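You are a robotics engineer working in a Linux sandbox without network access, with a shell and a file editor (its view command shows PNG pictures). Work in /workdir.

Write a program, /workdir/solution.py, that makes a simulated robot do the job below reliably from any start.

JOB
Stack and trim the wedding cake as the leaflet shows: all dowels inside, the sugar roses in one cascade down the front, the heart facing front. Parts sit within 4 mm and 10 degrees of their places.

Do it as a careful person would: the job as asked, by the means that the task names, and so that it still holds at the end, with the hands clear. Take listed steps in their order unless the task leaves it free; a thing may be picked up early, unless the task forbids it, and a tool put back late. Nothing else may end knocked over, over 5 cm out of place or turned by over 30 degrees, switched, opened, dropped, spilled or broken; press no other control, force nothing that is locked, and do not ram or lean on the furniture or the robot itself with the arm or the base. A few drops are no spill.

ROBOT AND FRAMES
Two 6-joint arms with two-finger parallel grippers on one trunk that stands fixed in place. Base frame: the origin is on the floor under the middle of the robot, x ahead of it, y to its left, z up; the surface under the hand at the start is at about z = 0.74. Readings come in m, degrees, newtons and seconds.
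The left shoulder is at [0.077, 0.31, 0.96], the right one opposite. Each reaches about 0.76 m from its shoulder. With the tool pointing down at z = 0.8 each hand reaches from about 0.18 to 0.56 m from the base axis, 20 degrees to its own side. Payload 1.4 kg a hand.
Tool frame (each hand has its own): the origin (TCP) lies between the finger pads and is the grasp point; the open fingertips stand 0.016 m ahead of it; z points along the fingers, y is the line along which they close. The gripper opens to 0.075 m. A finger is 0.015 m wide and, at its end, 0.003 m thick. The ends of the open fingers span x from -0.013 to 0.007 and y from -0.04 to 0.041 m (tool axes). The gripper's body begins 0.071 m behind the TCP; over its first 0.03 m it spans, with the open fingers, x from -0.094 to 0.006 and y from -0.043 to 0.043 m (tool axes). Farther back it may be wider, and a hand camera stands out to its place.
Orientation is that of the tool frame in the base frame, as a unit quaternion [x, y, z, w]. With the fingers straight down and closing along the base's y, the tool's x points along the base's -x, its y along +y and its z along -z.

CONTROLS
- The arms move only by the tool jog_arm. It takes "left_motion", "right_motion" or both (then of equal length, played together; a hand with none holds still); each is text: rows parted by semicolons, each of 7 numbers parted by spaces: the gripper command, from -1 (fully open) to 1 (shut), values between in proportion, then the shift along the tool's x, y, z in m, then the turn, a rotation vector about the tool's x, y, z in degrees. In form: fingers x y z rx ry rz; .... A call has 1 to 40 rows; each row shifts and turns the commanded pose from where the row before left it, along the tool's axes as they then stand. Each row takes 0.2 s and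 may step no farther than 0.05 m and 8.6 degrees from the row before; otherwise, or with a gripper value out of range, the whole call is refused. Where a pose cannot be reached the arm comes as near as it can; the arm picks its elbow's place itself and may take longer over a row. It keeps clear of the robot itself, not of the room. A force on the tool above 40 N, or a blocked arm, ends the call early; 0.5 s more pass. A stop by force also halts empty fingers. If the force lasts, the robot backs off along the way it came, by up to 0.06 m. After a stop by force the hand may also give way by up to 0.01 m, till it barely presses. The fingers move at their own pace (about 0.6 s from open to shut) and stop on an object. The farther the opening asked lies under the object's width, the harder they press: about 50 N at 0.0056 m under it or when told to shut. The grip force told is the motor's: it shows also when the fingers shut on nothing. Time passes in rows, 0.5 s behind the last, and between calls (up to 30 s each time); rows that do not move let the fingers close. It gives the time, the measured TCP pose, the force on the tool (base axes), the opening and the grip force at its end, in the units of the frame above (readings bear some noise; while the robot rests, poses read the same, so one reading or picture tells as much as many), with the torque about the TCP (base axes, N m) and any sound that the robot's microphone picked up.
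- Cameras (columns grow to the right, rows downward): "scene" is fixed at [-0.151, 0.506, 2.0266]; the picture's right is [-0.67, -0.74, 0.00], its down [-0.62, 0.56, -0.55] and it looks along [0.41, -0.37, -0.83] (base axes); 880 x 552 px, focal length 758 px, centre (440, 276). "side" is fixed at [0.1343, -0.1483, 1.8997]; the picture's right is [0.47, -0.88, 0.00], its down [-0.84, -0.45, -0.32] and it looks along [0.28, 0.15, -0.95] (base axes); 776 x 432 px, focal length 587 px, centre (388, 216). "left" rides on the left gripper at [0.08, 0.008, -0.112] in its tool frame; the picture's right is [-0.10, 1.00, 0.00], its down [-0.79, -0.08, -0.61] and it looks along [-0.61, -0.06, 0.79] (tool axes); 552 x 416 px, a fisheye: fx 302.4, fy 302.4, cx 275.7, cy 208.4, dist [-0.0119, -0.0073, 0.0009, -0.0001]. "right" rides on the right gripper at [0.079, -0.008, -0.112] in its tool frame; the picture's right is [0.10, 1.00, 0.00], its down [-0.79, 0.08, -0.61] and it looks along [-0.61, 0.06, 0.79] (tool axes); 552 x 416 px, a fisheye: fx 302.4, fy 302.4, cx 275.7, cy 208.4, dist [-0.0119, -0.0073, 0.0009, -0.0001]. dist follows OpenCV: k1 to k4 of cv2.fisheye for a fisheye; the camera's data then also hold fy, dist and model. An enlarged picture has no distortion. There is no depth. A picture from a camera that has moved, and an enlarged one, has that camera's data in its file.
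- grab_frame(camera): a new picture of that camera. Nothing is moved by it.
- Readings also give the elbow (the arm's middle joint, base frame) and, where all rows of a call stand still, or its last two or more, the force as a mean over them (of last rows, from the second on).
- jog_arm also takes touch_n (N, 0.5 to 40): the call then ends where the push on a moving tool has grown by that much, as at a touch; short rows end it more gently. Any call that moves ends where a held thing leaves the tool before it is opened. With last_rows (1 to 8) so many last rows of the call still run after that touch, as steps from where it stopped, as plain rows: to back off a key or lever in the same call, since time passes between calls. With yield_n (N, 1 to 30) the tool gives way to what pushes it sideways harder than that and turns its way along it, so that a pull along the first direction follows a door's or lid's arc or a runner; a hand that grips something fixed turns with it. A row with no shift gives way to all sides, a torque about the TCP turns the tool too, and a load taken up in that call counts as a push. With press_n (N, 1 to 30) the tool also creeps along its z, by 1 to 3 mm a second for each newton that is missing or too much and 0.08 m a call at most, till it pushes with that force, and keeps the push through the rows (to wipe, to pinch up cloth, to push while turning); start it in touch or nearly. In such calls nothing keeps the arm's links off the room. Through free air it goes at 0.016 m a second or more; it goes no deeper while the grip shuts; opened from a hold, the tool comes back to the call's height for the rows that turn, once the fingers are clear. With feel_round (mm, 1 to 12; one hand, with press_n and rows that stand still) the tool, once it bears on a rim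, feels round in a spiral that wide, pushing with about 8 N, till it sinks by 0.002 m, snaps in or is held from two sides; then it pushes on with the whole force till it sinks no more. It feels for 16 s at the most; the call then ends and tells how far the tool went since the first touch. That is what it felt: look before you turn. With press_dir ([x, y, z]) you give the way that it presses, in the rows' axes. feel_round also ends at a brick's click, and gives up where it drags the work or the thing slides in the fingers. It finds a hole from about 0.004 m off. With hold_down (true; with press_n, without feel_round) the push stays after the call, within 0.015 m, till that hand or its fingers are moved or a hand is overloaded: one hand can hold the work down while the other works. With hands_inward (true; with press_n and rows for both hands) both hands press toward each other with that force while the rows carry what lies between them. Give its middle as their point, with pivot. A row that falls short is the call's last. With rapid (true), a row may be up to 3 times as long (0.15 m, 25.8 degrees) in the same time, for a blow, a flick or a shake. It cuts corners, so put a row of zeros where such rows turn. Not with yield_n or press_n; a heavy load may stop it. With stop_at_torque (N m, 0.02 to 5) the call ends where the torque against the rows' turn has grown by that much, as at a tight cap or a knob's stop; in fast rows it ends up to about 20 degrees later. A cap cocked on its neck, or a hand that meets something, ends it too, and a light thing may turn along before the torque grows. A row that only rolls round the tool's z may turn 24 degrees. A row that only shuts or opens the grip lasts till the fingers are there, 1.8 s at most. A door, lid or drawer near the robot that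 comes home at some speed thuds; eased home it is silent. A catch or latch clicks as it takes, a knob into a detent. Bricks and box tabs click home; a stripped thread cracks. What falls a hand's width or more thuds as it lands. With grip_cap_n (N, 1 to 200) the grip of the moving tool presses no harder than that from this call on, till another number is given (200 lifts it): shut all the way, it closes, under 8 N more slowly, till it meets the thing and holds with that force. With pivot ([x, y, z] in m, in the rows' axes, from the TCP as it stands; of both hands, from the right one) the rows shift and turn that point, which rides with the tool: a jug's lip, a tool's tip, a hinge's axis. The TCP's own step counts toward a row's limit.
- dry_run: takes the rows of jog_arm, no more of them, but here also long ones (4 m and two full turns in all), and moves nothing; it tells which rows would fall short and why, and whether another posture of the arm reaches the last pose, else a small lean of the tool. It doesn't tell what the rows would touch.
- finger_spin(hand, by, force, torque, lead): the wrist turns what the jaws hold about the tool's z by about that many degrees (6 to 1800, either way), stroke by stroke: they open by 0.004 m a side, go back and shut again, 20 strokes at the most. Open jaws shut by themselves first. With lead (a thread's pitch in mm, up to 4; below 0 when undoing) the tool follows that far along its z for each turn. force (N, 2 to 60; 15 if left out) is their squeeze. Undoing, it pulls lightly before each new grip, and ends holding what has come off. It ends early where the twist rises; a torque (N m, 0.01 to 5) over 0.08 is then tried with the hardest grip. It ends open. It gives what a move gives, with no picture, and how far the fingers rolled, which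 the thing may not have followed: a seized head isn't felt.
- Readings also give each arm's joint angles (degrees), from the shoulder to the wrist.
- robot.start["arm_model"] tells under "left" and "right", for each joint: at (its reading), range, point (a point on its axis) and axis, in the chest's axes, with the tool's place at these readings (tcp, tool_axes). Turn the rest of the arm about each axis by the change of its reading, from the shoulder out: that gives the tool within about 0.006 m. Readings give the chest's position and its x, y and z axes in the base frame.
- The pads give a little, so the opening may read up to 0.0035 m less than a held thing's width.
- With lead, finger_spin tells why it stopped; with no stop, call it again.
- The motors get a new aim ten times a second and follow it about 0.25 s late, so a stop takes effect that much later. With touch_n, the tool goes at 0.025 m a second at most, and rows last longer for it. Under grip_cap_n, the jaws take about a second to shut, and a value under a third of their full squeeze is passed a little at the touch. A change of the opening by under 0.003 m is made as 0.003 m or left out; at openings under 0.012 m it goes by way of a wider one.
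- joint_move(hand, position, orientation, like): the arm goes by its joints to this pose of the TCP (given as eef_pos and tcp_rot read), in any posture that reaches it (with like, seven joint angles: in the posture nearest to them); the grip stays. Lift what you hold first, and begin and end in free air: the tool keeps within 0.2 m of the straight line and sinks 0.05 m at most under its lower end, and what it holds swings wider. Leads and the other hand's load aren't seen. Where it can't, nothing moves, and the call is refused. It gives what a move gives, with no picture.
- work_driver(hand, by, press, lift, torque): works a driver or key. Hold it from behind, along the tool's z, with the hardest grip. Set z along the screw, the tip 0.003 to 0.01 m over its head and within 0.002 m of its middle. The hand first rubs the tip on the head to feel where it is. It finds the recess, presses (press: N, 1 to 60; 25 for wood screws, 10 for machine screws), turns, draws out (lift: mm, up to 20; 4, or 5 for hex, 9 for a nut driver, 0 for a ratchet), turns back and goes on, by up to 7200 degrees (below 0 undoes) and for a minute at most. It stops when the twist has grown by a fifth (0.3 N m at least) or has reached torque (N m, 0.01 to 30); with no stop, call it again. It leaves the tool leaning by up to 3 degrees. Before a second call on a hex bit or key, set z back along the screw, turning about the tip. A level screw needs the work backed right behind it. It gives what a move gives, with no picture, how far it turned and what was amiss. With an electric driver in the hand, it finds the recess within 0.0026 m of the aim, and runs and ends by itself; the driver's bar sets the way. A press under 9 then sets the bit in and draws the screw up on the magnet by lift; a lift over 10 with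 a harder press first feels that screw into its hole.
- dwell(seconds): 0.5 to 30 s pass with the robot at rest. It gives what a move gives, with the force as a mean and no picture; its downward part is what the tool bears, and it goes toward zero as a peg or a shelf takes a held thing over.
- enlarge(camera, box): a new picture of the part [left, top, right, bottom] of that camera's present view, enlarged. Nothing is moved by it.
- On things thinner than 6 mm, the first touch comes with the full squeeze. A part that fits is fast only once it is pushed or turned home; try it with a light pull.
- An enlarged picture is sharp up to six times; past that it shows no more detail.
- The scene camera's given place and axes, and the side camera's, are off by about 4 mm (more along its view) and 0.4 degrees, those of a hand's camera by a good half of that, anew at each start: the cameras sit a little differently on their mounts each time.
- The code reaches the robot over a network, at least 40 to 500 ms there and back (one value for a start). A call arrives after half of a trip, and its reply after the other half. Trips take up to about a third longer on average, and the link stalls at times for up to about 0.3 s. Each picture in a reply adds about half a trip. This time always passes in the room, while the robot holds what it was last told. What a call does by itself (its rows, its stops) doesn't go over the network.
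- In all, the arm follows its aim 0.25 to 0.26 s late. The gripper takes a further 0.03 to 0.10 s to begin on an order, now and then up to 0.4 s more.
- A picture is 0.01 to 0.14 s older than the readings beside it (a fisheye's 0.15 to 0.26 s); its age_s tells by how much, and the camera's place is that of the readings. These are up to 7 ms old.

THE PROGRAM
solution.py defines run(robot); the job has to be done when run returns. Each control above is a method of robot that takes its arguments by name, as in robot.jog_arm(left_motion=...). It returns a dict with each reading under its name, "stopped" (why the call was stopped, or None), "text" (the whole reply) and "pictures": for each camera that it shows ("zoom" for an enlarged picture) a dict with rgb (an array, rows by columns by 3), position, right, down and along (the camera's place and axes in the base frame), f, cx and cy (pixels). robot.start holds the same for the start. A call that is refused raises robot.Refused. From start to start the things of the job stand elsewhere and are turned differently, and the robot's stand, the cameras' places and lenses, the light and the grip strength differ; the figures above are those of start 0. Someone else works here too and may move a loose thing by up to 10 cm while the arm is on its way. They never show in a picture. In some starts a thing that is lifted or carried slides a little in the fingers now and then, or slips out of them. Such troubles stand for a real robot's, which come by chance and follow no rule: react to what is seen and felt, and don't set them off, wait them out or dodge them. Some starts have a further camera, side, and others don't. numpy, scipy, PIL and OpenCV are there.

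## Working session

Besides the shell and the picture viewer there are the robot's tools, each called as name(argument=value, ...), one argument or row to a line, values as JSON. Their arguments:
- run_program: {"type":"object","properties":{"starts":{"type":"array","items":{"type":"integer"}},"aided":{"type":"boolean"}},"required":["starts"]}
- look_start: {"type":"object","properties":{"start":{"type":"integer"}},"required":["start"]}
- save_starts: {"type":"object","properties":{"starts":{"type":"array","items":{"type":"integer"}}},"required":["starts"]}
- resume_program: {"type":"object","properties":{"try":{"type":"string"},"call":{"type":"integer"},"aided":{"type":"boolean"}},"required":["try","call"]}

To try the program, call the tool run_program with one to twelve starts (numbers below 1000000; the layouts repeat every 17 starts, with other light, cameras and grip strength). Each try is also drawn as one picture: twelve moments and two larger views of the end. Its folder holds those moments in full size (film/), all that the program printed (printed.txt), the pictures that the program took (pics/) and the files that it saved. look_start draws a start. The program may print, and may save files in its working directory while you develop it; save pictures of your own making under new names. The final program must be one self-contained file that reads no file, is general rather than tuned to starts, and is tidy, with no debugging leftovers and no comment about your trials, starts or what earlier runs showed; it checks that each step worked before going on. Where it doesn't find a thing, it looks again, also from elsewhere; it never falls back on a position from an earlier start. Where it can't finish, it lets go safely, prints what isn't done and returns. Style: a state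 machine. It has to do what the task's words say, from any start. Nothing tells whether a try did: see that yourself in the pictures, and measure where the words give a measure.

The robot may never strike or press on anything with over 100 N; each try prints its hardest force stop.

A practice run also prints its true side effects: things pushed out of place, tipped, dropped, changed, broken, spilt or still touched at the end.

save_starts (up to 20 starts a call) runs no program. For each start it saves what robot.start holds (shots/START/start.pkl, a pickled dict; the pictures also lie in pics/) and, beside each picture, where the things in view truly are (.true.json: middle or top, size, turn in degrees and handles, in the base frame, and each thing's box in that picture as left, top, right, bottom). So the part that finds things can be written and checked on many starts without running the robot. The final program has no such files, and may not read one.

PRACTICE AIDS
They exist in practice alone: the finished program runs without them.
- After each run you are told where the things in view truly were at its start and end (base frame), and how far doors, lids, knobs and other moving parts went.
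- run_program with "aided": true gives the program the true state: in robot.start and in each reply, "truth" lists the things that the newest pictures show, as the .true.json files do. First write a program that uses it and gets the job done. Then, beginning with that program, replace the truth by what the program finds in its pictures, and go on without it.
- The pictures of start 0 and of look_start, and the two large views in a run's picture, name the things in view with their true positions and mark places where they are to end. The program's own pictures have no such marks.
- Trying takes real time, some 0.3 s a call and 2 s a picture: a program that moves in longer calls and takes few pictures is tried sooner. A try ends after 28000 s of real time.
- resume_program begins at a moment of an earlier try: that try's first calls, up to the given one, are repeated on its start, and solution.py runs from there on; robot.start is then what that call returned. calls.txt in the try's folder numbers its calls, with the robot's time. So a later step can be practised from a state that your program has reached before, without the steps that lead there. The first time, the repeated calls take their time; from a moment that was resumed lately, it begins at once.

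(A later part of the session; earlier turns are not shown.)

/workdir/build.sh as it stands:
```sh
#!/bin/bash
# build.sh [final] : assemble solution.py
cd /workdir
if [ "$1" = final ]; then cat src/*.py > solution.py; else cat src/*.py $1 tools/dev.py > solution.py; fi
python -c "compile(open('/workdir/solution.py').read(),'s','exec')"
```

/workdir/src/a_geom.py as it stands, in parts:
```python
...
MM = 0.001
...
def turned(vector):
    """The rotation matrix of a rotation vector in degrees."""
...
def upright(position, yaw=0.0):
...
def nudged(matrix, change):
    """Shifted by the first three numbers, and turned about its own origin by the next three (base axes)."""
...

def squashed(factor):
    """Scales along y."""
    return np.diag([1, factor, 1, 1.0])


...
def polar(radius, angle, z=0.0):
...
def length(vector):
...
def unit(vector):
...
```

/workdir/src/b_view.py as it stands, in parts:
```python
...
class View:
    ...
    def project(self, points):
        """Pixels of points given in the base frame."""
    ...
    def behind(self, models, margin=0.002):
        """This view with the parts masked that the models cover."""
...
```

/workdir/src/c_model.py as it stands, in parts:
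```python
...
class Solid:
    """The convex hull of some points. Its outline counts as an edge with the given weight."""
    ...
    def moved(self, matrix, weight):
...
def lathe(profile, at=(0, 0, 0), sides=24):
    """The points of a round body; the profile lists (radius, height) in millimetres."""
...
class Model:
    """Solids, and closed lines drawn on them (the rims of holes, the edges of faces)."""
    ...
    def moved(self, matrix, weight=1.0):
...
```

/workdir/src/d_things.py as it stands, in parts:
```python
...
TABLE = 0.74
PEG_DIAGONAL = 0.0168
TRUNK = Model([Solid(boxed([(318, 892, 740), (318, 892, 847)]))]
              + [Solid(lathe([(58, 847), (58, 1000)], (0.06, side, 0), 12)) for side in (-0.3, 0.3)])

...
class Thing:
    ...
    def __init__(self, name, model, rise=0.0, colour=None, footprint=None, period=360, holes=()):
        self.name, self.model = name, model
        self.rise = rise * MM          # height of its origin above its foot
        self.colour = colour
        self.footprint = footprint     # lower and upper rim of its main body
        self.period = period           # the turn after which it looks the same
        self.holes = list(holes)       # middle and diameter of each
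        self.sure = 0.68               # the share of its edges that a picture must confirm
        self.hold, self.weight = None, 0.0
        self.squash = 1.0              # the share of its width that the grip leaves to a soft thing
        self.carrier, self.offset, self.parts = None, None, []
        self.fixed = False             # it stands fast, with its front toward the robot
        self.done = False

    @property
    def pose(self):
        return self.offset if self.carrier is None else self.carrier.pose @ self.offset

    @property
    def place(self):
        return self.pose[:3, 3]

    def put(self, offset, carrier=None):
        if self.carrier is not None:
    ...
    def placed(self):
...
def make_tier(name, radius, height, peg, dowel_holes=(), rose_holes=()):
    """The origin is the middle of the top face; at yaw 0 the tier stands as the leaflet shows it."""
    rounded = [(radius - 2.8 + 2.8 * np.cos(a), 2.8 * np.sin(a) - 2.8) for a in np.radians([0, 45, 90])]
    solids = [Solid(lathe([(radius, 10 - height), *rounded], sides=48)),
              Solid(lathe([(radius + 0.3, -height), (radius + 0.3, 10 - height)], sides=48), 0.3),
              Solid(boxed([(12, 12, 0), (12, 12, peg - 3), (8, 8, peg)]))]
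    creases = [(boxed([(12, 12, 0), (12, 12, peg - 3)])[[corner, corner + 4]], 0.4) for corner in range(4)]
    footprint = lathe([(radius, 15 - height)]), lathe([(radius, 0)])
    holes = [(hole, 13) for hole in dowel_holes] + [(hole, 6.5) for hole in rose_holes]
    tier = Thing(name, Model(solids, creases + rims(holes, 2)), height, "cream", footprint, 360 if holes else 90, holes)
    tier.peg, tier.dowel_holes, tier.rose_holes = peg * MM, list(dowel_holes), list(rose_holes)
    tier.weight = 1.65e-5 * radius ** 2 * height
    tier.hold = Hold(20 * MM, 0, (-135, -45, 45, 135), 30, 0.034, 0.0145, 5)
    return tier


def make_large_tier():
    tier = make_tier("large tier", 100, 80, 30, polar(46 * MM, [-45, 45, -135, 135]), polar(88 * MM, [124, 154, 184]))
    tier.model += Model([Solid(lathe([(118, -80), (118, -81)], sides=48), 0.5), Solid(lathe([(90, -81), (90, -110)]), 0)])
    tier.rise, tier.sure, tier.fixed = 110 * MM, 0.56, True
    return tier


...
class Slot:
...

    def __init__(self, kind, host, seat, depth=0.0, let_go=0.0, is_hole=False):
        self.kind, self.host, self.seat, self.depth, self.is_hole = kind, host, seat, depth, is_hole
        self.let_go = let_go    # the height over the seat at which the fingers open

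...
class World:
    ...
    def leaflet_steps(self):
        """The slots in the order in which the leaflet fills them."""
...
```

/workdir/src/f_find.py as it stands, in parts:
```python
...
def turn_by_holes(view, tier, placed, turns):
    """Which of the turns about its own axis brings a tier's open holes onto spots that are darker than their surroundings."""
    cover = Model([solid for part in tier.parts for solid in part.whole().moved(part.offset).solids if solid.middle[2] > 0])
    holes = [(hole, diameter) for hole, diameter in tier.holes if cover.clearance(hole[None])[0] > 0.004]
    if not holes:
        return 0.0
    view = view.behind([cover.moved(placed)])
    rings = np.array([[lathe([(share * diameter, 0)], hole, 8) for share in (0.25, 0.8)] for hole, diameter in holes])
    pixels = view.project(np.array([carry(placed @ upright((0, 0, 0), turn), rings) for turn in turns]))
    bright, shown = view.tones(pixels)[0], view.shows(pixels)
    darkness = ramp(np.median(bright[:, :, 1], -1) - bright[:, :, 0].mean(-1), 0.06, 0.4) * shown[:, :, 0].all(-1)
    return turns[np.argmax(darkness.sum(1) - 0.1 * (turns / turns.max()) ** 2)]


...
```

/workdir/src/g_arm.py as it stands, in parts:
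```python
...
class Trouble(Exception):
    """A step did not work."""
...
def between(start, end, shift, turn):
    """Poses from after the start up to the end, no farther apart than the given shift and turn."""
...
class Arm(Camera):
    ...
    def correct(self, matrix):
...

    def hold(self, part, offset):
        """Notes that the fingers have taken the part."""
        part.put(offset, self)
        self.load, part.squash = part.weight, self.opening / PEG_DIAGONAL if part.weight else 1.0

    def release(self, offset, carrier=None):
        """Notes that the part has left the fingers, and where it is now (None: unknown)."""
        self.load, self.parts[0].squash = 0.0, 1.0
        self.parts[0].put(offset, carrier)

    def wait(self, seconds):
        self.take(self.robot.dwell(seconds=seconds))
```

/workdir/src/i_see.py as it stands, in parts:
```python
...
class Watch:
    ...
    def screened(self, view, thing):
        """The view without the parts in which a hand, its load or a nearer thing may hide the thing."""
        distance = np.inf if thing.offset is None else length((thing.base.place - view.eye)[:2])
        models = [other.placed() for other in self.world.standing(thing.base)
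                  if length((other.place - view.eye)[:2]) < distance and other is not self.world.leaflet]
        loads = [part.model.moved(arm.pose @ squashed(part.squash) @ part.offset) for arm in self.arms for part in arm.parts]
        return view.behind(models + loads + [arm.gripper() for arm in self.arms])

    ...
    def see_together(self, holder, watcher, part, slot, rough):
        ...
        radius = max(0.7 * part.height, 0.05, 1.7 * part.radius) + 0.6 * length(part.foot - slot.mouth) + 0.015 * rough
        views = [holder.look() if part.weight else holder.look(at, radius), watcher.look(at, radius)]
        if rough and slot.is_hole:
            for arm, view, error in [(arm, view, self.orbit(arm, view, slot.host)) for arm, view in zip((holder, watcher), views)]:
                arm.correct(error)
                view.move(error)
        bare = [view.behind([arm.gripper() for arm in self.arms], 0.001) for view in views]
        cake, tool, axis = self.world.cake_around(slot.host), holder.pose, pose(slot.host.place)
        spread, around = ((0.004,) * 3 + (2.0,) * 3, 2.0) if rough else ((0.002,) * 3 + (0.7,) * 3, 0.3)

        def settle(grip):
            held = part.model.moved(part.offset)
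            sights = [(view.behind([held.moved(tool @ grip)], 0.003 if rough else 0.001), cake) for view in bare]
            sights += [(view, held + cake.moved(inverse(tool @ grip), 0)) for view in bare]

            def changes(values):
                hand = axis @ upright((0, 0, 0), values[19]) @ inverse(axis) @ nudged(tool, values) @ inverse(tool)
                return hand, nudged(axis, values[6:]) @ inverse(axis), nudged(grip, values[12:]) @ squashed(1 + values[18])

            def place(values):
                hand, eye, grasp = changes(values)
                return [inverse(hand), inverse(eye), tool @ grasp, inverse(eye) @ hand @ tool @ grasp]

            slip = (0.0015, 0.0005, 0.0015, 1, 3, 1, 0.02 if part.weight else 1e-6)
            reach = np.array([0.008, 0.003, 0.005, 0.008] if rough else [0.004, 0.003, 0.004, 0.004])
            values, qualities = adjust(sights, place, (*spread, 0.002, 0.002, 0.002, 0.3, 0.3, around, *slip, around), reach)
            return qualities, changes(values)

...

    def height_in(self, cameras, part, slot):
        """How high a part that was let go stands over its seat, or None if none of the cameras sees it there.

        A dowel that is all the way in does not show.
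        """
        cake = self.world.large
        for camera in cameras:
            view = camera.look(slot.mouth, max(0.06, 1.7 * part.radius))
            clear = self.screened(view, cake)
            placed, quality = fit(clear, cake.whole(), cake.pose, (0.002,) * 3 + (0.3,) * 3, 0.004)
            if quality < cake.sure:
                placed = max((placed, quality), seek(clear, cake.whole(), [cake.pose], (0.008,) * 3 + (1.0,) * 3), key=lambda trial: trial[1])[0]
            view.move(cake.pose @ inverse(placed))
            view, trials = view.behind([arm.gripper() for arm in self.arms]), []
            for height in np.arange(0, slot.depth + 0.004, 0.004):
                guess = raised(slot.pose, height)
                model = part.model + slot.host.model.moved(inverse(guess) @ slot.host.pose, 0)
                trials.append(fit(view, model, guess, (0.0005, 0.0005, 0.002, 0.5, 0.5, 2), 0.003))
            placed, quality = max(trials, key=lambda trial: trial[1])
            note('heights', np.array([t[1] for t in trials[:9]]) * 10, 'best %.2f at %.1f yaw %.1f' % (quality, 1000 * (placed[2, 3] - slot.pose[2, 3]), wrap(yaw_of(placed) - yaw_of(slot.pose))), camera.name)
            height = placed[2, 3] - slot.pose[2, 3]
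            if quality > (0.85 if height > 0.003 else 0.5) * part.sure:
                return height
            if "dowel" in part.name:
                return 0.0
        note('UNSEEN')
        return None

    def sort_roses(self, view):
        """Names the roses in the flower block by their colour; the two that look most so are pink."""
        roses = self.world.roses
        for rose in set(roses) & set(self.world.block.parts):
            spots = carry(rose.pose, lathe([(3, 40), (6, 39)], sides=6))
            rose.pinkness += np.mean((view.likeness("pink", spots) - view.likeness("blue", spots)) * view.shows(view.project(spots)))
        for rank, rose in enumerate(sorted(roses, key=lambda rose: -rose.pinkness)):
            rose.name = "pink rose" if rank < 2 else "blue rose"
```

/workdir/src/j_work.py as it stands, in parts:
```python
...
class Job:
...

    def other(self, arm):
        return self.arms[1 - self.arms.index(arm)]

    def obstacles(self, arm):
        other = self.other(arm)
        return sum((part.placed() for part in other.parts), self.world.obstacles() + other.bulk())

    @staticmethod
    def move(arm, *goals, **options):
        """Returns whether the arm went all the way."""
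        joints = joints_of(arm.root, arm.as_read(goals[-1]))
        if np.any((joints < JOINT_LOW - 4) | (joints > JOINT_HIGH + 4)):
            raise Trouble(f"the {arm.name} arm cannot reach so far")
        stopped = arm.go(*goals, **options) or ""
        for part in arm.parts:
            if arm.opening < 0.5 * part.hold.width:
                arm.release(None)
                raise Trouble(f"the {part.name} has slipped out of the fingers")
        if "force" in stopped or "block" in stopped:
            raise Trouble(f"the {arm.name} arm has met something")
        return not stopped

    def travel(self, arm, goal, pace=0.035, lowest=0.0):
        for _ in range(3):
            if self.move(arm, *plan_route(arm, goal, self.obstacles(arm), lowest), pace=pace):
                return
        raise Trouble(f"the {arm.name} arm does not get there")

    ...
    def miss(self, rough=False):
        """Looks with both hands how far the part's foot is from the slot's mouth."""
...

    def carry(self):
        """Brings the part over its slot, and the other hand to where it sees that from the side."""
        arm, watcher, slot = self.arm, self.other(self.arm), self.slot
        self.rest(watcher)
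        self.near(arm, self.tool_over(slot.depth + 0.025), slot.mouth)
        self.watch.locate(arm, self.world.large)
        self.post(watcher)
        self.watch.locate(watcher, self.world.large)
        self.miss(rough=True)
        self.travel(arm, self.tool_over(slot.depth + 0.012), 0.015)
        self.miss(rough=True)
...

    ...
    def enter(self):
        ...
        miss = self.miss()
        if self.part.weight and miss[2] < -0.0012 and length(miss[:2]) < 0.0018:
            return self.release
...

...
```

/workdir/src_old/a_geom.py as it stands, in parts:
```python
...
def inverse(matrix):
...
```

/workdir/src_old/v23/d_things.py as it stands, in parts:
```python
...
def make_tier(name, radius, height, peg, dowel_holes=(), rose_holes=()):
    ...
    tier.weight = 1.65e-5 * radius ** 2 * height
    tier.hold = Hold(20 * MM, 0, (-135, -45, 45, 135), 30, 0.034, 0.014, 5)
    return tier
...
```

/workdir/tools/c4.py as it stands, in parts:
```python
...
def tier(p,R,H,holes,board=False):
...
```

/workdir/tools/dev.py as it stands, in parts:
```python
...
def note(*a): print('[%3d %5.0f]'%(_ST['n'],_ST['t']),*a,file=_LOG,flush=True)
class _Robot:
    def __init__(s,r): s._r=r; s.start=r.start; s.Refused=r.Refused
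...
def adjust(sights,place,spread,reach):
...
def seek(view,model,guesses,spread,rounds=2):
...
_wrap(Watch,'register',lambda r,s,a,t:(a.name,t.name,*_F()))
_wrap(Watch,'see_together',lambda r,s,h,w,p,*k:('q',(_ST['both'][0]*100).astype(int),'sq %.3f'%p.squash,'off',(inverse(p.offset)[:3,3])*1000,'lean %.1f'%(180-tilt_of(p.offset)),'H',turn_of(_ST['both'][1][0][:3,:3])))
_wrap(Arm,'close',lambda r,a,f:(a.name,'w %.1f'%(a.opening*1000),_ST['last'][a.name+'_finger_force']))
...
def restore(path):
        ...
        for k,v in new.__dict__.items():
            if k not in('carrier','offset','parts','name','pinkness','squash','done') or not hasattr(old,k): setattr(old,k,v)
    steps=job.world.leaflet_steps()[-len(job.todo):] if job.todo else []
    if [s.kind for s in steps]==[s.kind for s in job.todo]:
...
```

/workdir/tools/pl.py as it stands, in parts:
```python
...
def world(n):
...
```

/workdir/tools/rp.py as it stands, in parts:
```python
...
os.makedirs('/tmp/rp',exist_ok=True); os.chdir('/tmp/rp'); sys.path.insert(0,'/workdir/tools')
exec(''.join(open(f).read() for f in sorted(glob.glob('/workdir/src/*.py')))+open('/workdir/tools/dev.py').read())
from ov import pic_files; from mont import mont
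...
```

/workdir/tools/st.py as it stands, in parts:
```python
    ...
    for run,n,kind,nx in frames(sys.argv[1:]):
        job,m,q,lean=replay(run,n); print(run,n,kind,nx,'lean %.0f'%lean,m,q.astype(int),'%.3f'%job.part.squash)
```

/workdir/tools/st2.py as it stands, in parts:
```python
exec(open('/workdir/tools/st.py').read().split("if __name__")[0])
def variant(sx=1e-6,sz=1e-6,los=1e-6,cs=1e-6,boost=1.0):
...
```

```bash
cd /workdir && cp -r src src_old/v24 && python - <<'EOF'
import sys; sys.path.insert(0,'tools'); from ed import *
between('src/a_geom.py','def squashed(','def carry(','''def stretched(scales):
    """Scales along the two diagonals between x and y."""
    diagonals = upright((0, 0, 0), 45)
    return diagonals @ np.diag([*scales, 1, 1]) @ diagonals.T


''')
sub('src/d_things.py','''PEG_DIAGONAL = 0.0168
''','''PEG_DIAGONAL = 0.0168
SPRINGS_BACK = 0.175    # the share of its width that a gripped tier regains
''')
sub('src/d_things.py',"        self.name, self.model = name, model\n","        self.name, self.model, self.plain = name, model, model\n")
sub('src/d_things.py',"        self.squash = 1.0              # the share of its width that the grip leaves to a soft thing\n",
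"        self.scales = np.ones(2)       # a soft thing is narrower along a diagonal at which it is, or was, gripped\n")
sub('src/d_things.py','''    @property
    def base(self):''','''    def reshape(self, scales):
        if self.weight:
            self.scales, self.model = scales, self.plain.moved(stretched(scales))

    @property
    def base(self):''')
sub('src/d_things.py',"0.034, 0.0145, 5)","0.034, 0.014, 5)")
sub('src/d_things.py','''    tier.model += Model([Solid(lathe([(118, -80), (118, -81)], sides=48), 0.5), Solid(lathe([(90, -81), (90, -110)]), 0)])
    tier.rise, tier.sure, tier.fixed = 110 * MM, 0.56, True''','''    tier.model += Model([Solid(lathe([(118, -80), (118, -81)], sides=48), 0.5), Solid(lathe([(90, -81), (90, -110)]), 0)])
    tier.rise, tier.sure, tier.fixed, tier.weight = 110 * MM, 0.56, True, 0.0''')
between('src/d_things.py','    def __init__(self, kind, host, seat','    @property\n    def mouth','''    def __init__(self, kind, host, plain_seat, depth=0.0, let_go=0.0, is_hole=False):
        self.kind, self.host, self.plain_seat, self.depth, self.is_hole = kind, host, plain_seat, depth, is_hole
        self.let_go = let_go    # the height over the seat at which the fingers open

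    def __str__(self):
        return f"{self.kind} on the {self.host.name}"

    @property
    def seat(self):
        if self.host is None:
            return self.plain_seat
        return pose(carry(stretched(self.host.scales), self.plain_seat[:3, 3]))

    @property
    def pose(self):
        return self.seat if self.host is None else self.host.pose @ self.seat

''')
sub('src/f_find.py',"    pixels = view.project(np.array([carry(placed @ upright((0, 0, 0), turn), rings) for turn in turns]))",
"    pixels = view.project(np.array([carry(placed @ upright((0, 0, 0), turn) @ stretched(tier.scales), rings) for turn in turns]))")
between('src/g_arm.py','    def hold(self, part','    def wait(','''    def hold(self, part, offset):
        """Notes that the fingers have taken the part."""
        part.put(offset, self)
        gripped = abs(polar(1, [45, 135]) @ offset[1, :3]) > 0.7
        part.reshape(np.where(gripped, self.opening / PEG_DIAGONAL, part.scales))
        self.load = part.weight

    def release(self, offset, carrier=None):
        """Notes that the part has left the fingers, and where it is now (None: unknown)."""
        part, self.load = self.parts[0], 0.0
        part.reshape(np.where(part.scales < 0.9, np.minimum(part.scales + SPRINGS_BACK, 1), part.scales))
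        part.put(offset, carrier)

''')
sub('src/i_see.py',"        loads = [part.model.moved(arm.pose @ squashed(part.squash) @ part.offset) for arm in self.arms for part in arm.parts]",
"        loads = [part.placed() for arm in self.arms for part in arm.parts]")
between('src/i_see.py','        def settle(grip):','    def height_in(','''        def settle(offset):
            sights = [(view.behind([part.model.moved(tool @ offset)], 0.003 if rough else 0.001), cake) for view in bare]
            sights += [(view, part.model + cake.moved(inverse(tool @ offset), 0)) for view in bare]

            def changes(values):
                hand = axis @ upright((0, 0, 0), values[18]) @ inverse(axis) @ nudged(tool, values) @ inverse(tool)
                return hand, nudged(axis, values[6:]) @ inverse(axis), nudged(np.eye(4), values[12:]) @ offset, 1 + values[19:21]

            def place(values):
                hand, eye, grasp, scales = changes(values)
                held = tool @ grasp @ stretched(scales)
                return [inverse(hand), inverse(eye), held, inverse(eye) @ pose(values[21] * sight) @ hand @ held]

            spreads = (*spread, 0.002, 0.002, 0.002, 0.3, 0.3, around, 0.0015, 0.0005, 0.0015, 1, 3, 1, around, soft, soft, 0.004)
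            reach = np.array([0.008, 0.003, 0.005, 0.008] if rough else [0.004, 0.003, 0.004, 0.004])
            values, qualities = adjust(sights, place, spreads, reach)
            return qualities, changes(values)

        qualities, found = settle(part.offset)
        if qualities[3] < 0.7:
            side = copy.copy(bare[1])
            side.move(inverse(tool))
            pivots = [pose(axes=turned([0, angle, 0])) for angle in (0, -6, 6, -12, 12, -20, 20, -30, 30)]
            trial = settle(seek(side, part.model.moved(part.offset), pivots, (0.008, 0.0005, 0.008, 1, 5, 1))[0] @ part.offset)
            note('SEEK', qualities * 10, trial[0] * 10)
            if trial[0].sum() > qualities.sum() + 0.15:
                qualities, found = trial
        _ST['both'] = qualities, found  # note(
        if np.any(qualities < ([0.35, 0.35, 0.1, 0.1] if rough else [0.35, 0.35, 0.3, 0.6 * part.sure])):
            raise Trouble(f"the {part.name} is not seen over the cake")
        holder.correct(found[0])
        watcher.correct(found[1])
        part.put(found[2], holder).reshape(part.scales * found[3])

''')
sub('src/i_see.py',"        spread, around = ((0.004,) * 3 + (2.0,) * 3, 2.0) if rough else ((0.002,) * 3 + (0.7,) * 3, 0.3)\n",
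"""        spread, around = ((0.004,) * 3 + (2.0,) * 3, 2.0) if rough else ((0.002,) * 3 + (0.7,) * 3, 0.3)
        soft = 0.02 if part.weight else 1e-6
        sight = unit(part.foot - bare[1].eye)    # the watcher cannot tell well how far off the part is along this line
""")
sub('src/i_see.py','''            if quality > (0.85 if height > 0.003 else 0.5) * part.sure:
                return height
''','''            if quality > (0.85 if height > 0.003 else 0.5) * part.sure:
                if part.weight:
                    self.measure_dents(view, part, placed)
                return height
''')
sub('src/i_see.py','''    def sort_roses(''','''    @staticmethod
    def measure_dents(view, tier, placed):
        """A tier stays a little narrower where it was gripped, and its holes move with that."""
        values, (quality,) = adjust([(view, tier.model)], lambda values: [nudged(placed, values) @ stretched(1 + values[6:])],
                                    (0.0007, 0.0007, 0.0005, 0.3, 0.3, 2, 0.02, 0.02), 0.005)
        note('dents', tier.scales * 100, tier.scales * (1 + values[6:]) * 100, 'q %.2f' % quality)
        if quality > tier.sure:
            tier.reshape(tier.scales * (1 + values[6:]))

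    def sort_roses(''')
sub('src/j_work.py',"if self.part.weight and miss[2] < -0.0012 and length(miss[:2]) < 0.0018:","if self.part.weight and miss[2] < -0.001 + 0.0001 * self.entries and length(miss[:2]) < 0.002:")
sub('tools/dev.py',"'sq %.3f'%p.squash,","'sq',p.scales*100,")
sub('tools/dev.py',"'pinkness','squash','done')","'pinkness','scales','done')")
sub('tools/dev.py',"    steps=job.world.leaflet_steps()","""    for t in job.world.things:
        if t.__dict__.get('squash',1)!=1: t.scales=np.where(abs(polar(1,[45,135])@t.offset[1,:3])>0.7,t.squash,1); t.squash=1
        t.reshape(t.scales)
    for s in [*job.todo,job.slot,job.origin]:
        if s is not None and 'seat' in s.__dict__: s.plain_seat=s.__dict__.pop('seat')
    steps=job.world.leaflet_steps()""")
sub('tools/st.py',"'%.3f'%job.part.squash","job.part.scales*100")
EOF
grep -n "weight" src/*.py | grep -v "weights\|solid.weight\|self.weight \*" ; python tools/st.py '039*' '041*'
```

```text
src/c_model.py:5:    """The convex hull of some points. Its outline counts as an edge with the given weight."""
src/c_model.py:7:    def __init__(self, points, weight=1.0, planes=None):
src/c_model.py:8:        self.points, self.weight = np.asarray(points, float).reshape(-1, 3), weight
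src/c_model.py:13:    def moved(self, matrix, weight):
src/c_model.py:72:    def moved(self, matrix, weight=1.0):
src/c_model.py:73:        return Model([solid.moved(matrix, weight) for solid in self.solids],
src/c_model.py:74:                     [(carry(matrix, line), own * weight) for line, own in self.lines])
src/c_model.py:94:        loops += [(line, weight, -1) for line, weight in self.lines if weight]
src/d_things.py:27:        self.hold, self.weight = None, 0.0
src/d_things.py:50:        if self.weight:
src/d_things.py:70:    def whole(self, weight=1.0):
src/d_things.py:71:        """Its model together with everything that it carries, whose edges get the given weight."""
src/d_things.py:72:        return sum((part.whole().moved(part.offset, weight) for part in self.parts), self.model)
src/d_things.py:78:def rims(holes, weight):
src/d_things.py:79:    return [(lathe([(diameter / 2, 0)], hole), weight) for hole, diameter in holes]
src/d_things.py:93:    tier.weight = 1.65e-5 * radius ** 2 * height
src/d_things.py:101:    tier.rise, tier.sure, tier.fixed, tier.weight = 110 * MM, 0.56, True, 0.0
src/d_things.py:184:    return Slot(part.name, tier, pose(part.rise * UP), tier.peg, tier.peg - 0.004 if part.weight else 0.001)
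src/e_fit.py:29:    strength, the point's weight, the window, and how far each of the slopes of the pose moves the point that way."""
src/g_arm.py:57:def sag(root, joints, weight):
src/g_arm.py:58:    """The angles by which a weight in the fingers pulls the joints back."""
src/g_arm.py:60:    return JOINT_GIVE * weight * levers / 1e-4
src/g_arm.py:250:        self.load = part.weight
src/i_see.py:103:        views = [holder.look() if part.weight else holder.look(at, radius), watcher.look(at, radius)]
src/i_see.py:111:        soft = 0.02 if part.weight else 1e-6
src/i_see.py:170:                if part.weight:
src/j_work.py:115:            if not self.part.weight:
src/j_work.py:239:        if self.part.weight and miss[2] < -0.001 + 0.0001 * self.entries and length(miss[:2]) < 0.002:
src/j_work.py:241:        if not self.part.weight and miss[2] < -0.5 * way_in and length(miss[:2]) < 0.0025:
src/j_work.py:261:        if part.weight and slot.host is not None:
039_start110 226 medium align lean 31 [ 2.6 -0.5  0.1] [96 94 92 93] [100.1  82. ]
039_start110 238 medium release lean 32 [ 0.6 -0.4 -1.8] [87 96 57 93] [100.3  83. ]
039_start110 418 small release lean 32 [-0.  -0.6 -1.6] [81 95 88 89] [ 80.9 100.4]
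039_start113 256 medium release lean 30 [ 0.9 -0.2 -1.7] [96 95 53 80] [100.5  84.4]
039_start113 473 small release lean 33 [ 0.1 -0.6 -1.8] [90 93 85 91] [100.2  81.8]
039_start115 248 medium release lean 23 [-2.4  1.5 -0.1] [66 95 91 96] [96.1 80.9]
039_start116 285 medium release lean 31 [ 0.3 -1.2 -1.4] [93 92 66 87] [ 80.7 100. ]
039_start117 248 medium release lean 34 [ 0.9  0.1 -1.2] [87 92 96 86] [ 79.8 100. ]
039_start117 512 small release lean 39 [ 0.1 -0.8 -1.2] [76 89 93 92] [ 84.3 100.3]
039_start118 225 medium release lean 27 [ 0.2  0.3 -2.1] [93 91 95 84] [83.3 99.1]
039_start118 381 small release lean 32 [ 0.   0.4 -1.5] [78 94 80 87] [99.9 80.9]
041_start115 78 medium release lean 28 [ 0.4 -0.9 -2.3] [86 95 58 96] [100.   86.1]
041_start115 112 small align lean 31 [-0.2 -0.5 -1.2] [83 95 81 92] [ 79.6 100.2]
041_start115 121 small align lean 31 [-0.1 -0.6 -1.2] [83 96 77 91] [ 79.7 100. ]
041_start115 136 small align lean 33 [ 0.6 -0.  -1.1] [88 95 81 91] [ 79.8 100.1]
041_start115 148 small align lean 34 [ 0.4  0.  -1.2] [84 94 81 92] [ 79.7 100. ]
041_start115 157 small recover lean 35 [ 1.3 -0.8  0.1] [86 94 81 92] [ 79.9 100.3]
041_start115 179 small release lean 37 [ 0.2 -0.1 -1.4] [79 95 82 93] [ 79.6 100.4]
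041_start116 67 medium release lean 33 [-0.1 -0.1 -1.7] [93 91 96 89] [ 80.7 100.1]
041_start116 147 small align lean 44 [ 2.8 -3.5  0.2] [91 95 87 94] [ 85.3 100.4]
041_start116 159 small align lean 47 [ 1.4 -3.1  0.4] [90 91 92 94] [ 85.3 100.5]
041_start116 218 small align lean 49 [ 3.3 -2.9  0.5] [90 91 89 91] [ 85.3 100.3]
041_start116 230 small align lean 50 [-0.2 -1.4 -0.8] [90 91 88 92] [ 84.9 100.2]
041_start116 242 small align lean 51 [ 0.4 -3.3  0.4] [87 89 87 90] [ 85.2 100.4]
041_start116 257 small align lean 53 [-0.4 -1.2 -1.6] [90 91 78 81] [84.5 99.4]
041_start117 62 medium align lean 34 [ 1.   0.2 -0.6] [91 91 97 79] [ 84.5 100.2]
041_start117 74 medium release lean 34 [ 0.9 -1.3 -1.9] [93 91 60 68] [84.3 99.6]
```

```bash
cd /workdir && grep -l "slipped" runs/*/log.txt; for r in 037_start113 041_start104 041_start117; do echo "# $r"; grep -B7 -A2 "slipped" runs/$r/log.txt | cut -c1-170 | head -12; done; cat tools/sl.py
```

```text
runs/027_start102/log.txt
runs/027_start103/log.txt
runs/027_start104/log.txt
runs/027_start105/log.txt
runs/027_start106/log.txt
runs/027_start107/log.txt
runs/030_start104/log.txt
runs/037_start113/log.txt
runs/041_start104/log.txt
runs/041_start117/log.txt
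# 037_start113
[215   296] close right w 15.1 2.3
[217   300] close right w 14.9 3.7
[219   303] close right w 14.2 7.2
[221   306]   go right 1 [317.1 149.7 849.4] [103.3  31.7] err [-0.4 -2.4 -8. ] 1.3 w 13.9 F [ 0.1  1.3 -7.3]
[221   306] ===== carry
[222   309] STOP stopped in row 6 (right hand): the held thing left the tool; the commanded pose is now the measured one
[222   309]   go right 6 [ 418.6 -129.1  984.4] [45.  31.7] err [-114.5  253.2    1.4] 58.4 w 0.0
[222   309] PRINT In step 'carry': the medium tier has slipped out of the fingers.
[222   309] ===== recover
[224   313]   go right 1 [317.8  66.4 996.2] [103.1  33.1] err [ 0.   1.3 -2.3] 0.5 w 34.1
# 041_start104
[ 32    38] close right w 14.9 4.3
[ 34    41] close right w 14.9 3.4
[ 36    44] close right w 14.6 4.5
[ 38    47]   go right 1 [366.3 114.2 851.2] [51.9 32. ] err [-4.  -5.2 -6.2] 1.5 w 14.6 F [-0.6 -0.2 -7.6]
[ 38    47] ===== carry
[ 39    50] STOP stopped in row 12 (right hand): the held thing left the tool; the commanded pose is now the measured one
[ 39    50]   go right 6 [ 425.  -102.8  986.2] [45.3 32. ] err [-18.   82.6  48.5] 4.6 w 0.0
[ 39    50] PRINT In step 'carry': the medium tier has slipped out of the fingers.
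[ 39    50] ===== recover
[ 39    50] ===== survey
# 041_start117
[ 89    94] grasp miss [1.5 0.6 0.8]
[ 90    97] close left w 14.4 3.2
[ 92   101]   go left 1 [ 324.1 -102.6  844.2] [-48.4  40.2] err [-0.6  0.8  0.8] 0.3 w 14.4 F [ 0.9 -1.1 -3.8]
[ 92   101] ===== carry
[ 93   104] STOP stopped in row 10 (left hand): the held thing left the tool; the commanded pose is now the measured one
[ 93   104] SOUND ['heard: thud, thud']
[ 93   104]   go left 6 [ 491.1   13.8 1041.2] [-44.7  40.2] err [-136.9  -98.1   48.1] 4.1 w 0.0
[ 93   104] PRINT In step 'carry': the small tier has slipped out of the fingers.
[ 93   104] ===== recover
[ 93   104] ===== survey
import glob,re,sys
H={'long':68,'short':50,'medium':20,'small':20,'blue':45,'pink':45,'heart':29}
for f in sorted(sum((glob.glob('/workdir/runs/%s/log.txt'%a) for a in sys.argv[1:]),[])):
    out=[]; cur=[]; k=None
    def flush():
        if cur:
            z=[c[0]-H[k] for c in cur[:9]]; l=[c[1]-L for c in cur[:9]]
            out.append('%s%+.0f%+.0f'%(k[0]+k[1]*(k[0]=='s'),z[0],z[-1])+('/%+.0f°'%max(l,key=abs) if max(map(abs,l))>5 else ''))
    for l in open(f):
        if '] plan ' in l: flush(); cur=[]; k=l.split('] plan ')[1].split()[0]; L=float(re.search(r'\[ *\S+ +(\S+) *\] -?\d+$',l.strip()).group(1))
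        m=re.search(r'see_together q.*off \[(.*?)\] lean (\S+)',l)
        if m: cur.append((float(m.group(1).split()[2]),float(m.group(2))))
    flush(); print(f.split('/')[-2][-12:].replace('start',''),' '.join(out))
```

```bash
cd /workdir && python - <<'EOF'
import sys; sys.path.insert(0,'tools'); from ed import *
sub('src/j_work.py',"    def travel(self, arm, goal, pace=0.035, lowest=0.0):\n        for _ in range(3):\n","    def travel(self, arm, goal, pace=0.035, lowest=0.0):\n        pace = min(pace, 0.02) if arm.load else pace\n        for _ in range(3):\n")
EOF
./build.sh
```

```text
(no output)
```

run_program(
  starts=[115,116,117,119,123,120],
)

```text
start 115: the program ran to its end; ended at 905 s after 657 calls; force stops 0; side effects: none; picture: runs/042_start115/film.png
truly, at the start (base frame, m): long dowel middle [0.477, 0.302, 0.786], turned -79.0 degrees; long dowel middle [0.487, 0.253, 0.786], turned -79.0 degrees; long dowel middle [0.496, 0.204, 0.786], turned -79.0 degrees; long dowel middle [0.505, 0.155, 0.786], turned -79.0 degrees; medium cake tier middle [0.272, 0.156, 0.786], turned 89.0 degrees; short dowel middle [0.433, 0.269, 0.777], turned -79.0 degrees; short dowel middle [0.442, 0.22, 0.777], turned -79.0 degrees; short dowel middle [0.451, 0.17, 0.777], turned -79.0 degrees; small cake tier middle [0.396, -0.544, 0.78], turned -47.0 degrees; blue sugar rose middle [0.451, -0.249, 0.775], turned -99.0 degrees; pink sugar rose middle [0.441, -0.308, 0.775], turned -99.0 degrees; blue sugar rose middle [0.432, -0.367, 0.775], turned -99.0 degrees; pink sugar rose middle [0.393, -0.27, 0.775], turned -99.0 degrees; blue sugar rose middle [0.383, -0.329, 0.775], turned -99.0 degrees; heart topper middle [0.265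, -0.412, 0.78], turned 87.0 degrees; large cake tier middle [0.4, -0.05, 0.81], turned -90.0 degrees
truly, at the end (base frame, m): long dowel middle [0.433, -0.082, 0.812], turned -128.0 degrees; long dowel middle [0.433, -0.017, 0.812], turned -112.0 degrees; long dowel middle [0.368, -0.082, 0.812], turned -121.0 degrees; long dowel middle [0.368, -0.018, 0.812], turned -106.0 degrees; medium cake tier middle [0.4, -0.05, 0.896], turned -90.0 degrees; short dowel middle [0.386, -0.026, 0.883], turned -133.0 degrees; short dowel middle [0.386, -0.074, 0.883], turned -165.0 degrees; short dowel middle [0.428, -0.05, 0.883], turned -102.0 degrees; small cake tier middle [0.401, -0.05, 0.952], turned 0.0 degrees; blue sugar rose middle [0.313, -0.056, 0.847], turned -96.0 degrees; pink sugar rose middle [0.321, -0.012, 0.847], turned -120.0 degrees; blue sugar rose middle [0.351, 0.023, 0.847], turned -120.0 degrees; pink sugar rose middle [0.344, -0.055, 0.909], turned -72.0 degrees; blue sugar rose middle [0.364, -0.093, 0.909], turned -8.0 degrees; heart topper middle [0.401, -0.049, 1.008], turned -89.0 degrees; sugar flower block middle [0.414, -0.304, 0.754], turned -100.0 degrees
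The cake is finished.

start 116: the program ran to its end; ended at 1074 s after 728 calls; force stops 0; side effects: none; picture: runs/042_start116/film.png
truly, at the start (base frame, m): long dowel middle [0.598, 0.313, 0.786], turned -97.0 degrees; long dowel middle [0.592, 0.263, 0.786], turned -97.0 degrees; long dowel middle [0.585, 0.213, 0.786], turned -97.0 degrees; long dowel middle [0.579, 0.164, 0.786], turned -97.0 degrees; medium cake tier middle [0.352, 0.265, 0.786], turned 6.0 degrees; short dowel middle [0.545, 0.294, 0.777], turned -97.0 degrees; short dowel middle [0.539, 0.245, 0.777], turned -97.0 degrees; short dowel middle [0.532, 0.195, 0.777], turned -97.0 degrees; small cake tier middle [0.764, -0.307, 0.78], turned -170.0 degrees; blue sugar rose middle [0.557, -0.225, 0.775], turned -89.0 degrees; pink sugar rose middle [0.558, -0.285, 0.775], turned -89.0 degrees; blue sugar rose middle [0.559, -0.345, 0.775], turned -89.0 degrees; pink sugar rose middle [0.503, -0.256, 0.775], turned -89.0 degrees; blue sugar rose middle [0.504, -0.316, 0.775], turned -89.0 degrees; heart topper middle [0.414, -0.312, 0.78], turned 125.0 degrees; sugar flower block middle [0.531, -0.285, 0.754], turned -89.0 degrees
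truly, at the end (base frame, m): long dowel middle [0.417, -0.082, 0.812], turned -151.0 degrees; long dowel middle [0.482, -0.017, 0.812], turned -133.0 degrees; long dowel middle [0.417, -0.017, 0.812], turned -132.0 degrees; long dowel middle [0.483, -0.083, 0.812], turned -135.0 degrees; medium cake tier middle [0.45, -0.05, 0.896], turned -91.0 degrees; short dowel middle [0.435, -0.025, 0.883], turned -163.0 degrees; short dowel middle [0.478, -0.051, 0.883], turned -121.0 degrees; short dowel middle [0.435, -0.076, 0.883], turned -166.0 degrees; small cake tier middle [0.45, -0.05, 0.952], turned -92.0 degrees; blue sugar rose middle [0.401, 0.022, 0.847], turned -162.0 degrees; pink sugar rose middle [0.392, -0.055, 0.909], turned -61.0 degrees; blue sugar rose middle [0.413, -0.094, 0.909], turned -51.0 degrees; pink sugar rose middle [0.371, -0.011, 0.847], turned -111.0 degrees; blue sugar rose middle [0.362, -0.057, 0.847], turned -81.0 degrees; heart topper middle [0.45, -0.05, 1.008], turned -92.0 degrees; sugar flower block middle [0.53, -0.285, 0.754], turned -89.0 degrees
In step 'release': the right arm cannot reach so far.
The cake is finished.

start 117: the program ran to its end; ended at 847 s after 689 calls; force stops 0; side effects: none; picture: runs/042_start117/film.png
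truly, at the start (base frame, m): long dowel middle [0.555, 0.382, 0.786], turned -70.0 degrees; long dowel middle [0.572, 0.335, 0.786], turned -70.0 degrees; long dowel middle [0.588, 0.288, 0.786], turned -70.0 degrees; long dowel middle [0.605, 0.241, 0.786], turned -70.0 degrees; medium cake tier middle [0.373, 0.23, 0.786], turned -109.0 degrees; short dowel middle [0.516, 0.341, 0.777], turned -70.0 degrees; short dowel middle [0.533, 0.294, 0.777], turned -70.0 degrees; short dowel middle [0.55, 0.247, 0.777], turned -70.0 degrees; small cake tier middle [0.318, -0.101, 0.78], turned -5.0 degrees; blue sugar rose middle [0.491, -0.2, 0.775], turned -81.0 degrees; pink sugar rose middle [0.5, -0.26, 0.775], turned -81.0 degrees; blue sugar rose middle [0.51, -0.319, 0.775], turned -81.0 degrees; pink sugar rose middle [0.442, -0.239, 0.775], turned -81.0 degrees; blue sugar rose middle [0.452, -0.298, 0.775], turned -81.0 degrees; heart topper middle [0.575, -0.428, 0.78], turned 86.0 degrees; sugar flower block middle [0.474, -0.264, 0.754], turned -81.0 degrees
truly, at the end (base frame, m): long dowel middle [0.532, -0.033, 0.812], turned -105.0 degrees; long dowel middle [0.533, 0.033, 0.812], turned -107.0 degrees; medium cake tier middle [0.5, 0.0, 0.896], turned -91.0 degrees; small cake tier middle [0.501, 0.001, 0.952], turned -1.0 degrees; blue sugar rose middle [0.451, 0.073, 0.847], turned -105.0 degrees; pink sugar rose middle [0.443, -0.004, 0.909], turned -71.0 degrees; blue sugar rose middle [0.464, -0.043, 0.909], turned -31.0 degrees; pink sugar rose middle [0.421, 0.039, 0.847], turned -110.0 degrees; blue sugar rose middle [0.413, -0.007, 0.847], turned -69.0 degrees; heart topper middle [0.501, 0.001, 1.008], turned -92.0 degrees; sugar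 flower block middle [0.472, -0.264, 0.754], turned -81.0 degrees; dowel block middle [0.555, 0.303, 0.754], turned -69.0 degrees
The cake is finished.

start 119: the program ran to its end; ended at 1040 s after 647 calls; force stops 0; side effects: none; picture: runs/042_start119/film.png
truly, at the start (base frame, m): long dowel middle [0.578, 0.251, 0.786], turned -82.0 degrees; long dowel middle [0.585, 0.202, 0.786], turned -82.0 degrees; long dowel middle [0.592, 0.152, 0.786], turned -82.0 degrees; long dowel middle [0.599, 0.103, 0.786], turned -82.0 degrees; medium cake tier middle [0.388, 0.21, 0.786], turned 90.0 degrees; short dowel middle [0.532, 0.219, 0.777], turned -82.0 degrees; short dowel middle [0.539, 0.17, 0.777], turned -82.0 degrees; short dowel middle [0.546, 0.12, 0.777], turned -82.0 degrees; small cake tier middle [0.375, -0.352, 0.78], turned -147.0 degrees; blue sugar rose middle [0.599, -0.29, 0.775], turned -96.0 degrees; pink sugar rose middle [0.592, -0.349, 0.775], turned -96.0 degrees; blue sugar rose middle [0.586, -0.409, 0.775], turned -96.0 degrees; pink sugar rose middle [0.542, -0.314, 0.775], turned -96.0 degrees; blue sugar rose middle [0.535, -0.373, 0.775], turned -96.0 degrees; heart topper middle [0.457, -0.537, 0.78], turned 138.0 degrees; sugar flower block middle [0.565, -0.346, 0.754], turned -96.0 degrees
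truly, at the end (base frame, m): long dowel middle [0.483, -0.132, 0.812], turned -136.0 degrees; long dowel middle [0.484, -0.067, 0.812], turned -109.0 degrees; long dowel middle [0.418, -0.132, 0.812], turned -122.0 degrees; long dowel middle [0.419, -0.066, 0.812], turned -110.0 degrees; medium cake tier middle [0.45, -0.1, 0.896], turned -89.0 degrees; short dowel middle [0.478, -0.099, 0.883], turned -107.0 degrees; short dowel middle [0.436, -0.076, 0.883], turned -133.0 degrees; short dowel middle [0.436, -0.125, 0.883], turned -45.0 degrees; small cake tier middle [0.451, -0.099, 0.952], turned -89.0 degrees; blue sugar rose middle [0.401, -0.026, 0.847], turned -141.0 degrees; pink sugar rose middle [0.371, -0.061, 0.847], turned -107.0 degrees; blue sugar rose middle [0.414, -0.144, 0.909], turned -29.0 degrees; pink sugar rose middle [0.394, -0.108, 0.909], turned -79.0 degrees; blue sugar rose middle [0.362, -0.106, 0.847], turned -80.0 degrees; heart topper middle [0.451, -0.099, 1.008], turned -88.0 degrees; sugar flower block middle [0.564, -0.346, 0.754], turned -97.0 degrees
The cake is finished.

start 123: the program ran to its end; ended at 837 s after 625 calls; force stops 0; side effects: none; picture: runs/042_start123/film.png
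truly, at the start (base frame, m): long dowel middle [0.618, 0.209, 0.786], turned -101.0 degrees; long dowel middle [0.609, 0.16, 0.786], turned -101.0 degrees; long dowel middle [0.6, 0.111, 0.786], turned -101.0 degrees; long dowel middle [0.591, 0.062, 0.786], turned -101.0 degrees; medium cake tier middle [0.323, 0.122, 0.786], turned -16.0 degrees; short dowel middle [0.565, 0.194, 0.777], turned -101.0 degrees; short dowel middle [0.555, 0.144, 0.777], turned -101.0 degrees; short dowel middle [0.546, 0.095, 0.777], turned -101.0 degrees; small cake tier middle [0.505, -0.52, 0.78], turned -160.0 degrees; blue sugar rose middle [0.447, -0.273, 0.775], turned -99.0 degrees; pink sugar rose middle [0.438, -0.332, 0.775], turned -99.0 degrees; blue sugar rose middle [0.429, -0.392, 0.775], turned -99.0 degrees; pink sugar rose middle [0.389, -0.295, 0.775], turned -99.0 degrees; blue sugar rose middle [0.38, -0.354, 0.775], turned -99.0 degrees; heart topper middle [0.602, -0.362, 0.78], turned -16.0 degrees; sugar flower block middle [0.412, -0.328, 0.754], turned -99.0 degrees
truly, at the end (base frame, m): long dowel middle [0.482, -0.068, 0.812], turned -133.0 degrees; long dowel middle [0.417, -0.067, 0.812], turned -140.0 degrees; long dowel middle [0.482, -0.132, 0.812], turned -139.0 degrees; long dowel middle [0.418, -0.133, 0.812], turned -131.0 degrees; medium cake tier middle [0.45, -0.1, 0.896], turned -89.0 degrees; short dowel middle [0.479, -0.099, 0.883], turned -118.0 degrees; short dowel middle [0.435, -0.075, 0.883], turned -148.0 degrees; short dowel middle [0.437, -0.124, 0.883], turned -59.0 degrees; small cake tier middle [0.451, -0.099, 0.952], turned -88.0 degrees; blue sugar rose middle [0.4, -0.027, 0.847], turned -140.0 degrees; pink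 sugar rose middle [0.371, -0.061, 0.847], turned -119.0 degrees; blue sugar rose middle [0.362, -0.106, 0.847], turned -90.0 degrees; pink sugar rose middle [0.392, -0.107, 0.909], turned -59.0 degrees; blue sugar rose middle [0.413, -0.144, 0.909], turned -8.0 degrees; heart topper middle [0.45, -0.1, 1.008], turned 92.0 degrees; sugar flower block middle [0.411, -0.328, 0.754], turned -98.0 degrees
The cake is finished.

start 120: the program ran to its end; ended at 904 s after 657 calls; force stops 0; side effects: none; picture: runs/042_start120/film.png
truly, at the start (base frame, m): long dowel middle [0.52, 0.478, 0.786], turned -85.0 degrees; long dowel middle [0.524, 0.428, 0.786], turned -85.0 degrees; long dowel middle [0.528, 0.378, 0.786], turned -85.0 degrees; long dowel middle [0.532, 0.328, 0.786], turned -85.0 degrees; medium cake tier middle [0.319, 0.457, 0.786], turned -129.0 degrees; short dowel middle [0.472, 0.449, 0.777], turned -85.0 degrees; short dowel middle [0.476, 0.399, 0.777], turned -85.0 degrees; short dowel middle [0.481, 0.349, 0.777], turned -85.0 degrees; small cake tier middle [0.381, -0.116, 0.78], turned -17.0 degrees; blue sugar rose middle [0.54, -0.088, 0.775], turned -92.0 degrees; pink sugar rose middle [0.538, -0.148, 0.775], turned -92.0 degrees; blue sugar rose middle [0.535, -0.208, 0.775], turned -92.0 degrees; pink sugar rose middle [0.485, -0.116, 0.775], turned -92.0 degrees; blue sugar rose middle [0.482, -0.176, 0.775], turned -92.0 degrees; heart topper middle [0.539, -0.322, 0.78], turned 102.0 degrees; sugar flower block middle [0.511, -0.147, 0.754], turned -92.0 degrees
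truly, at the end (base frame, m): long dowel middle [0.367, 0.133, 0.812], turned -136.0 degrees; long dowel middle [0.433, 0.067, 0.812], turned -134.0 degrees; long dowel middle [0.433, 0.133, 0.812], turned -120.0 degrees; long dowel middle [0.367, 0.068, 0.812], turned -130.0 degrees; medium cake tier middle [0.4, 0.1, 0.896], turned -89.0 degrees; short dowel middle [0.386, 0.124, 0.883], turned -170.0 degrees; short dowel middle [0.43, 0.101, 0.883], turned -131.0 degrees; short dowel middle [0.387, 0.074, 0.883], turned -99.0 degrees; small cake tier middle [0.401, 0.1, 0.952], turned 2.0 degrees; blue sugar rose middle [0.313, 0.094, 0.847], turned -79.0 degrees; pink sugar rose middle [0.343, 0.093, 0.909], turned -99.0 degrees; blue sugar rose middle [0.364, 0.055, 0.909], turned -49.0 degrees; pink sugar rose middle [0.321, 0.139, 0.847], turned -102.0 degrees; blue sugar rose middle [0.351, 0.172, 0.847], turned -102.0 degrees; heart topper middle [0.401, 0.1, 1.008], turned -87.0 degrees; dowel block middle [0.499, 0.402, 0.754], turned -84.0 degrees
The cake is finished.
```

```bash
cd /workdir; ls runs/042_start116; python tools/sm.py '042*' | cut -c1-150 | grep -E "^#|<|\*|e[2-9]|n[0-9][0-9]"; grep -h dents runs/042*/log.txt
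```

```text
calls.txt
ck
film
film.png
fits.pkl
log.txt
moves.pkl
pics
printed.txt
solution.py
texts.txt
# 042_start115
161 met* R  n0 e0 q99/99/99/99 
559 blr R [-0.5 -0.7 -5.7] t1.2 y-0.3 n11 e1 q68/61/75/73 h0.34@-0.4
613 heT R [-0.4 0.3 -7. ] t2.2 y0.2 n7 e1 q79/86/83/81 h0.75@0.1 <657 The cake is finished.>
# 042_start116
12 lod L [-0.7 0.1 -7.2] t1.2 y0.3 n11 e2 q90/90/87/94 h0.62@0.9
359 smt* R  n0 e0 q99/99/99/99 
442 blr R [-0.3 -0.6 -13.3] t0.5 y-0.6 n6 e1 q83/89/73/73 <478 In step 'release': the right arm cannot reach so far.>
674 heT R [0. 0.4 -5.3] t0.6 y1.2 n10 e1 q70/72/79/77 h0.75@-0.2 <728 The cake is finished.>
# 042_start117
100 lod L [0.1 -0.4 -6.3] t1.2 y-0.3 n11 e1 q95/96/78/79 h0.54@0.9
259 shd L [-0.7 0.1 -5.1] t0.9 y0.2 n8 e2 q95/92/63/70 h0.22@15.2
304 shd L [0.6 -0. -5.3] t0.7 y0.6 n8 e2 q89/91/68/62 seek1 h0.54@0.9
633 heF* R  n0 e0 q99/99/99/99 
655 heT R [0. -0.2 -11.7] t1.8 y-0.9 n4 e1 q86/85/81/77 h0.75@0.0 <689 The cake is finished.>
# 042_start119
168 met* L  n0 e0 q99/99/99/99 
255 shd L [0.3 -0.1 -8.3] t1.9 y0.5 n8 e2 q95/92/54/54 seek7 h0.62@0.8
497 blr R [-0.2 -0.2 -9. ] t1.5 y0.4 n9 e2 q79/76/50/76 h0.40@0.1
611 heT R [0. 0.2 -11.1] t0.7 y1.4 n4 e1 q77/89/69/74 h0.76@-0.0 <647 The cake is finished.>
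# 042_start120
608 heT R [-0.1 -0.3 -5.8] t0.9 y-0.1 n6 e1 q85/81/84/78 h0.76@-0.1 <657 The cake is finished.>
# 042_start123
46 lod L [-0.7 0.8 -10.6] t0.1 y0.5 n10 e2 q96/93/92/92 h0.35@2.9
581 heT R [0.5 -0.6 -8.4] t0.4 y-0.4 n6 e1 q77/90/81/82 h0.77@-0.1 <625 The cake is finished.>
[236   328] dents [94.4 97.4] [94.6 97. ] q 0.98
[396   562] dents [ 97.6 100.2] [99.9 98.5] q 0.94
[241   329] dents [ 97.4 100. ] [97.6 99.8] q 0.95
[441   638] dents [ 97.1 100.2] [98.7 98.9] q 0.85
[258   285] dents [ 97.6 100.2] [ 97.6 100.1] q 0.95
[421   485] dents [100.  100.4] [100.  100.2] q 0.95
[254   389] dents [99.4 94.5] [99.4 94.5] q 0.95
[428   671] dents [ 99.7 100.1] [99.9 99.4] q 0.95
[236   302] dents [ 97.9 100. ] [99.8 99.5] q 0.94
[410   532] dents [ 98.6 100.2] [99.8 99.1] q 0.90
[218   273] dents [99.3 98.5] [99.6 98.4] q 0.98
[391   515] dents [99.3 99.4] [99.7 98.6] q 0.95
```

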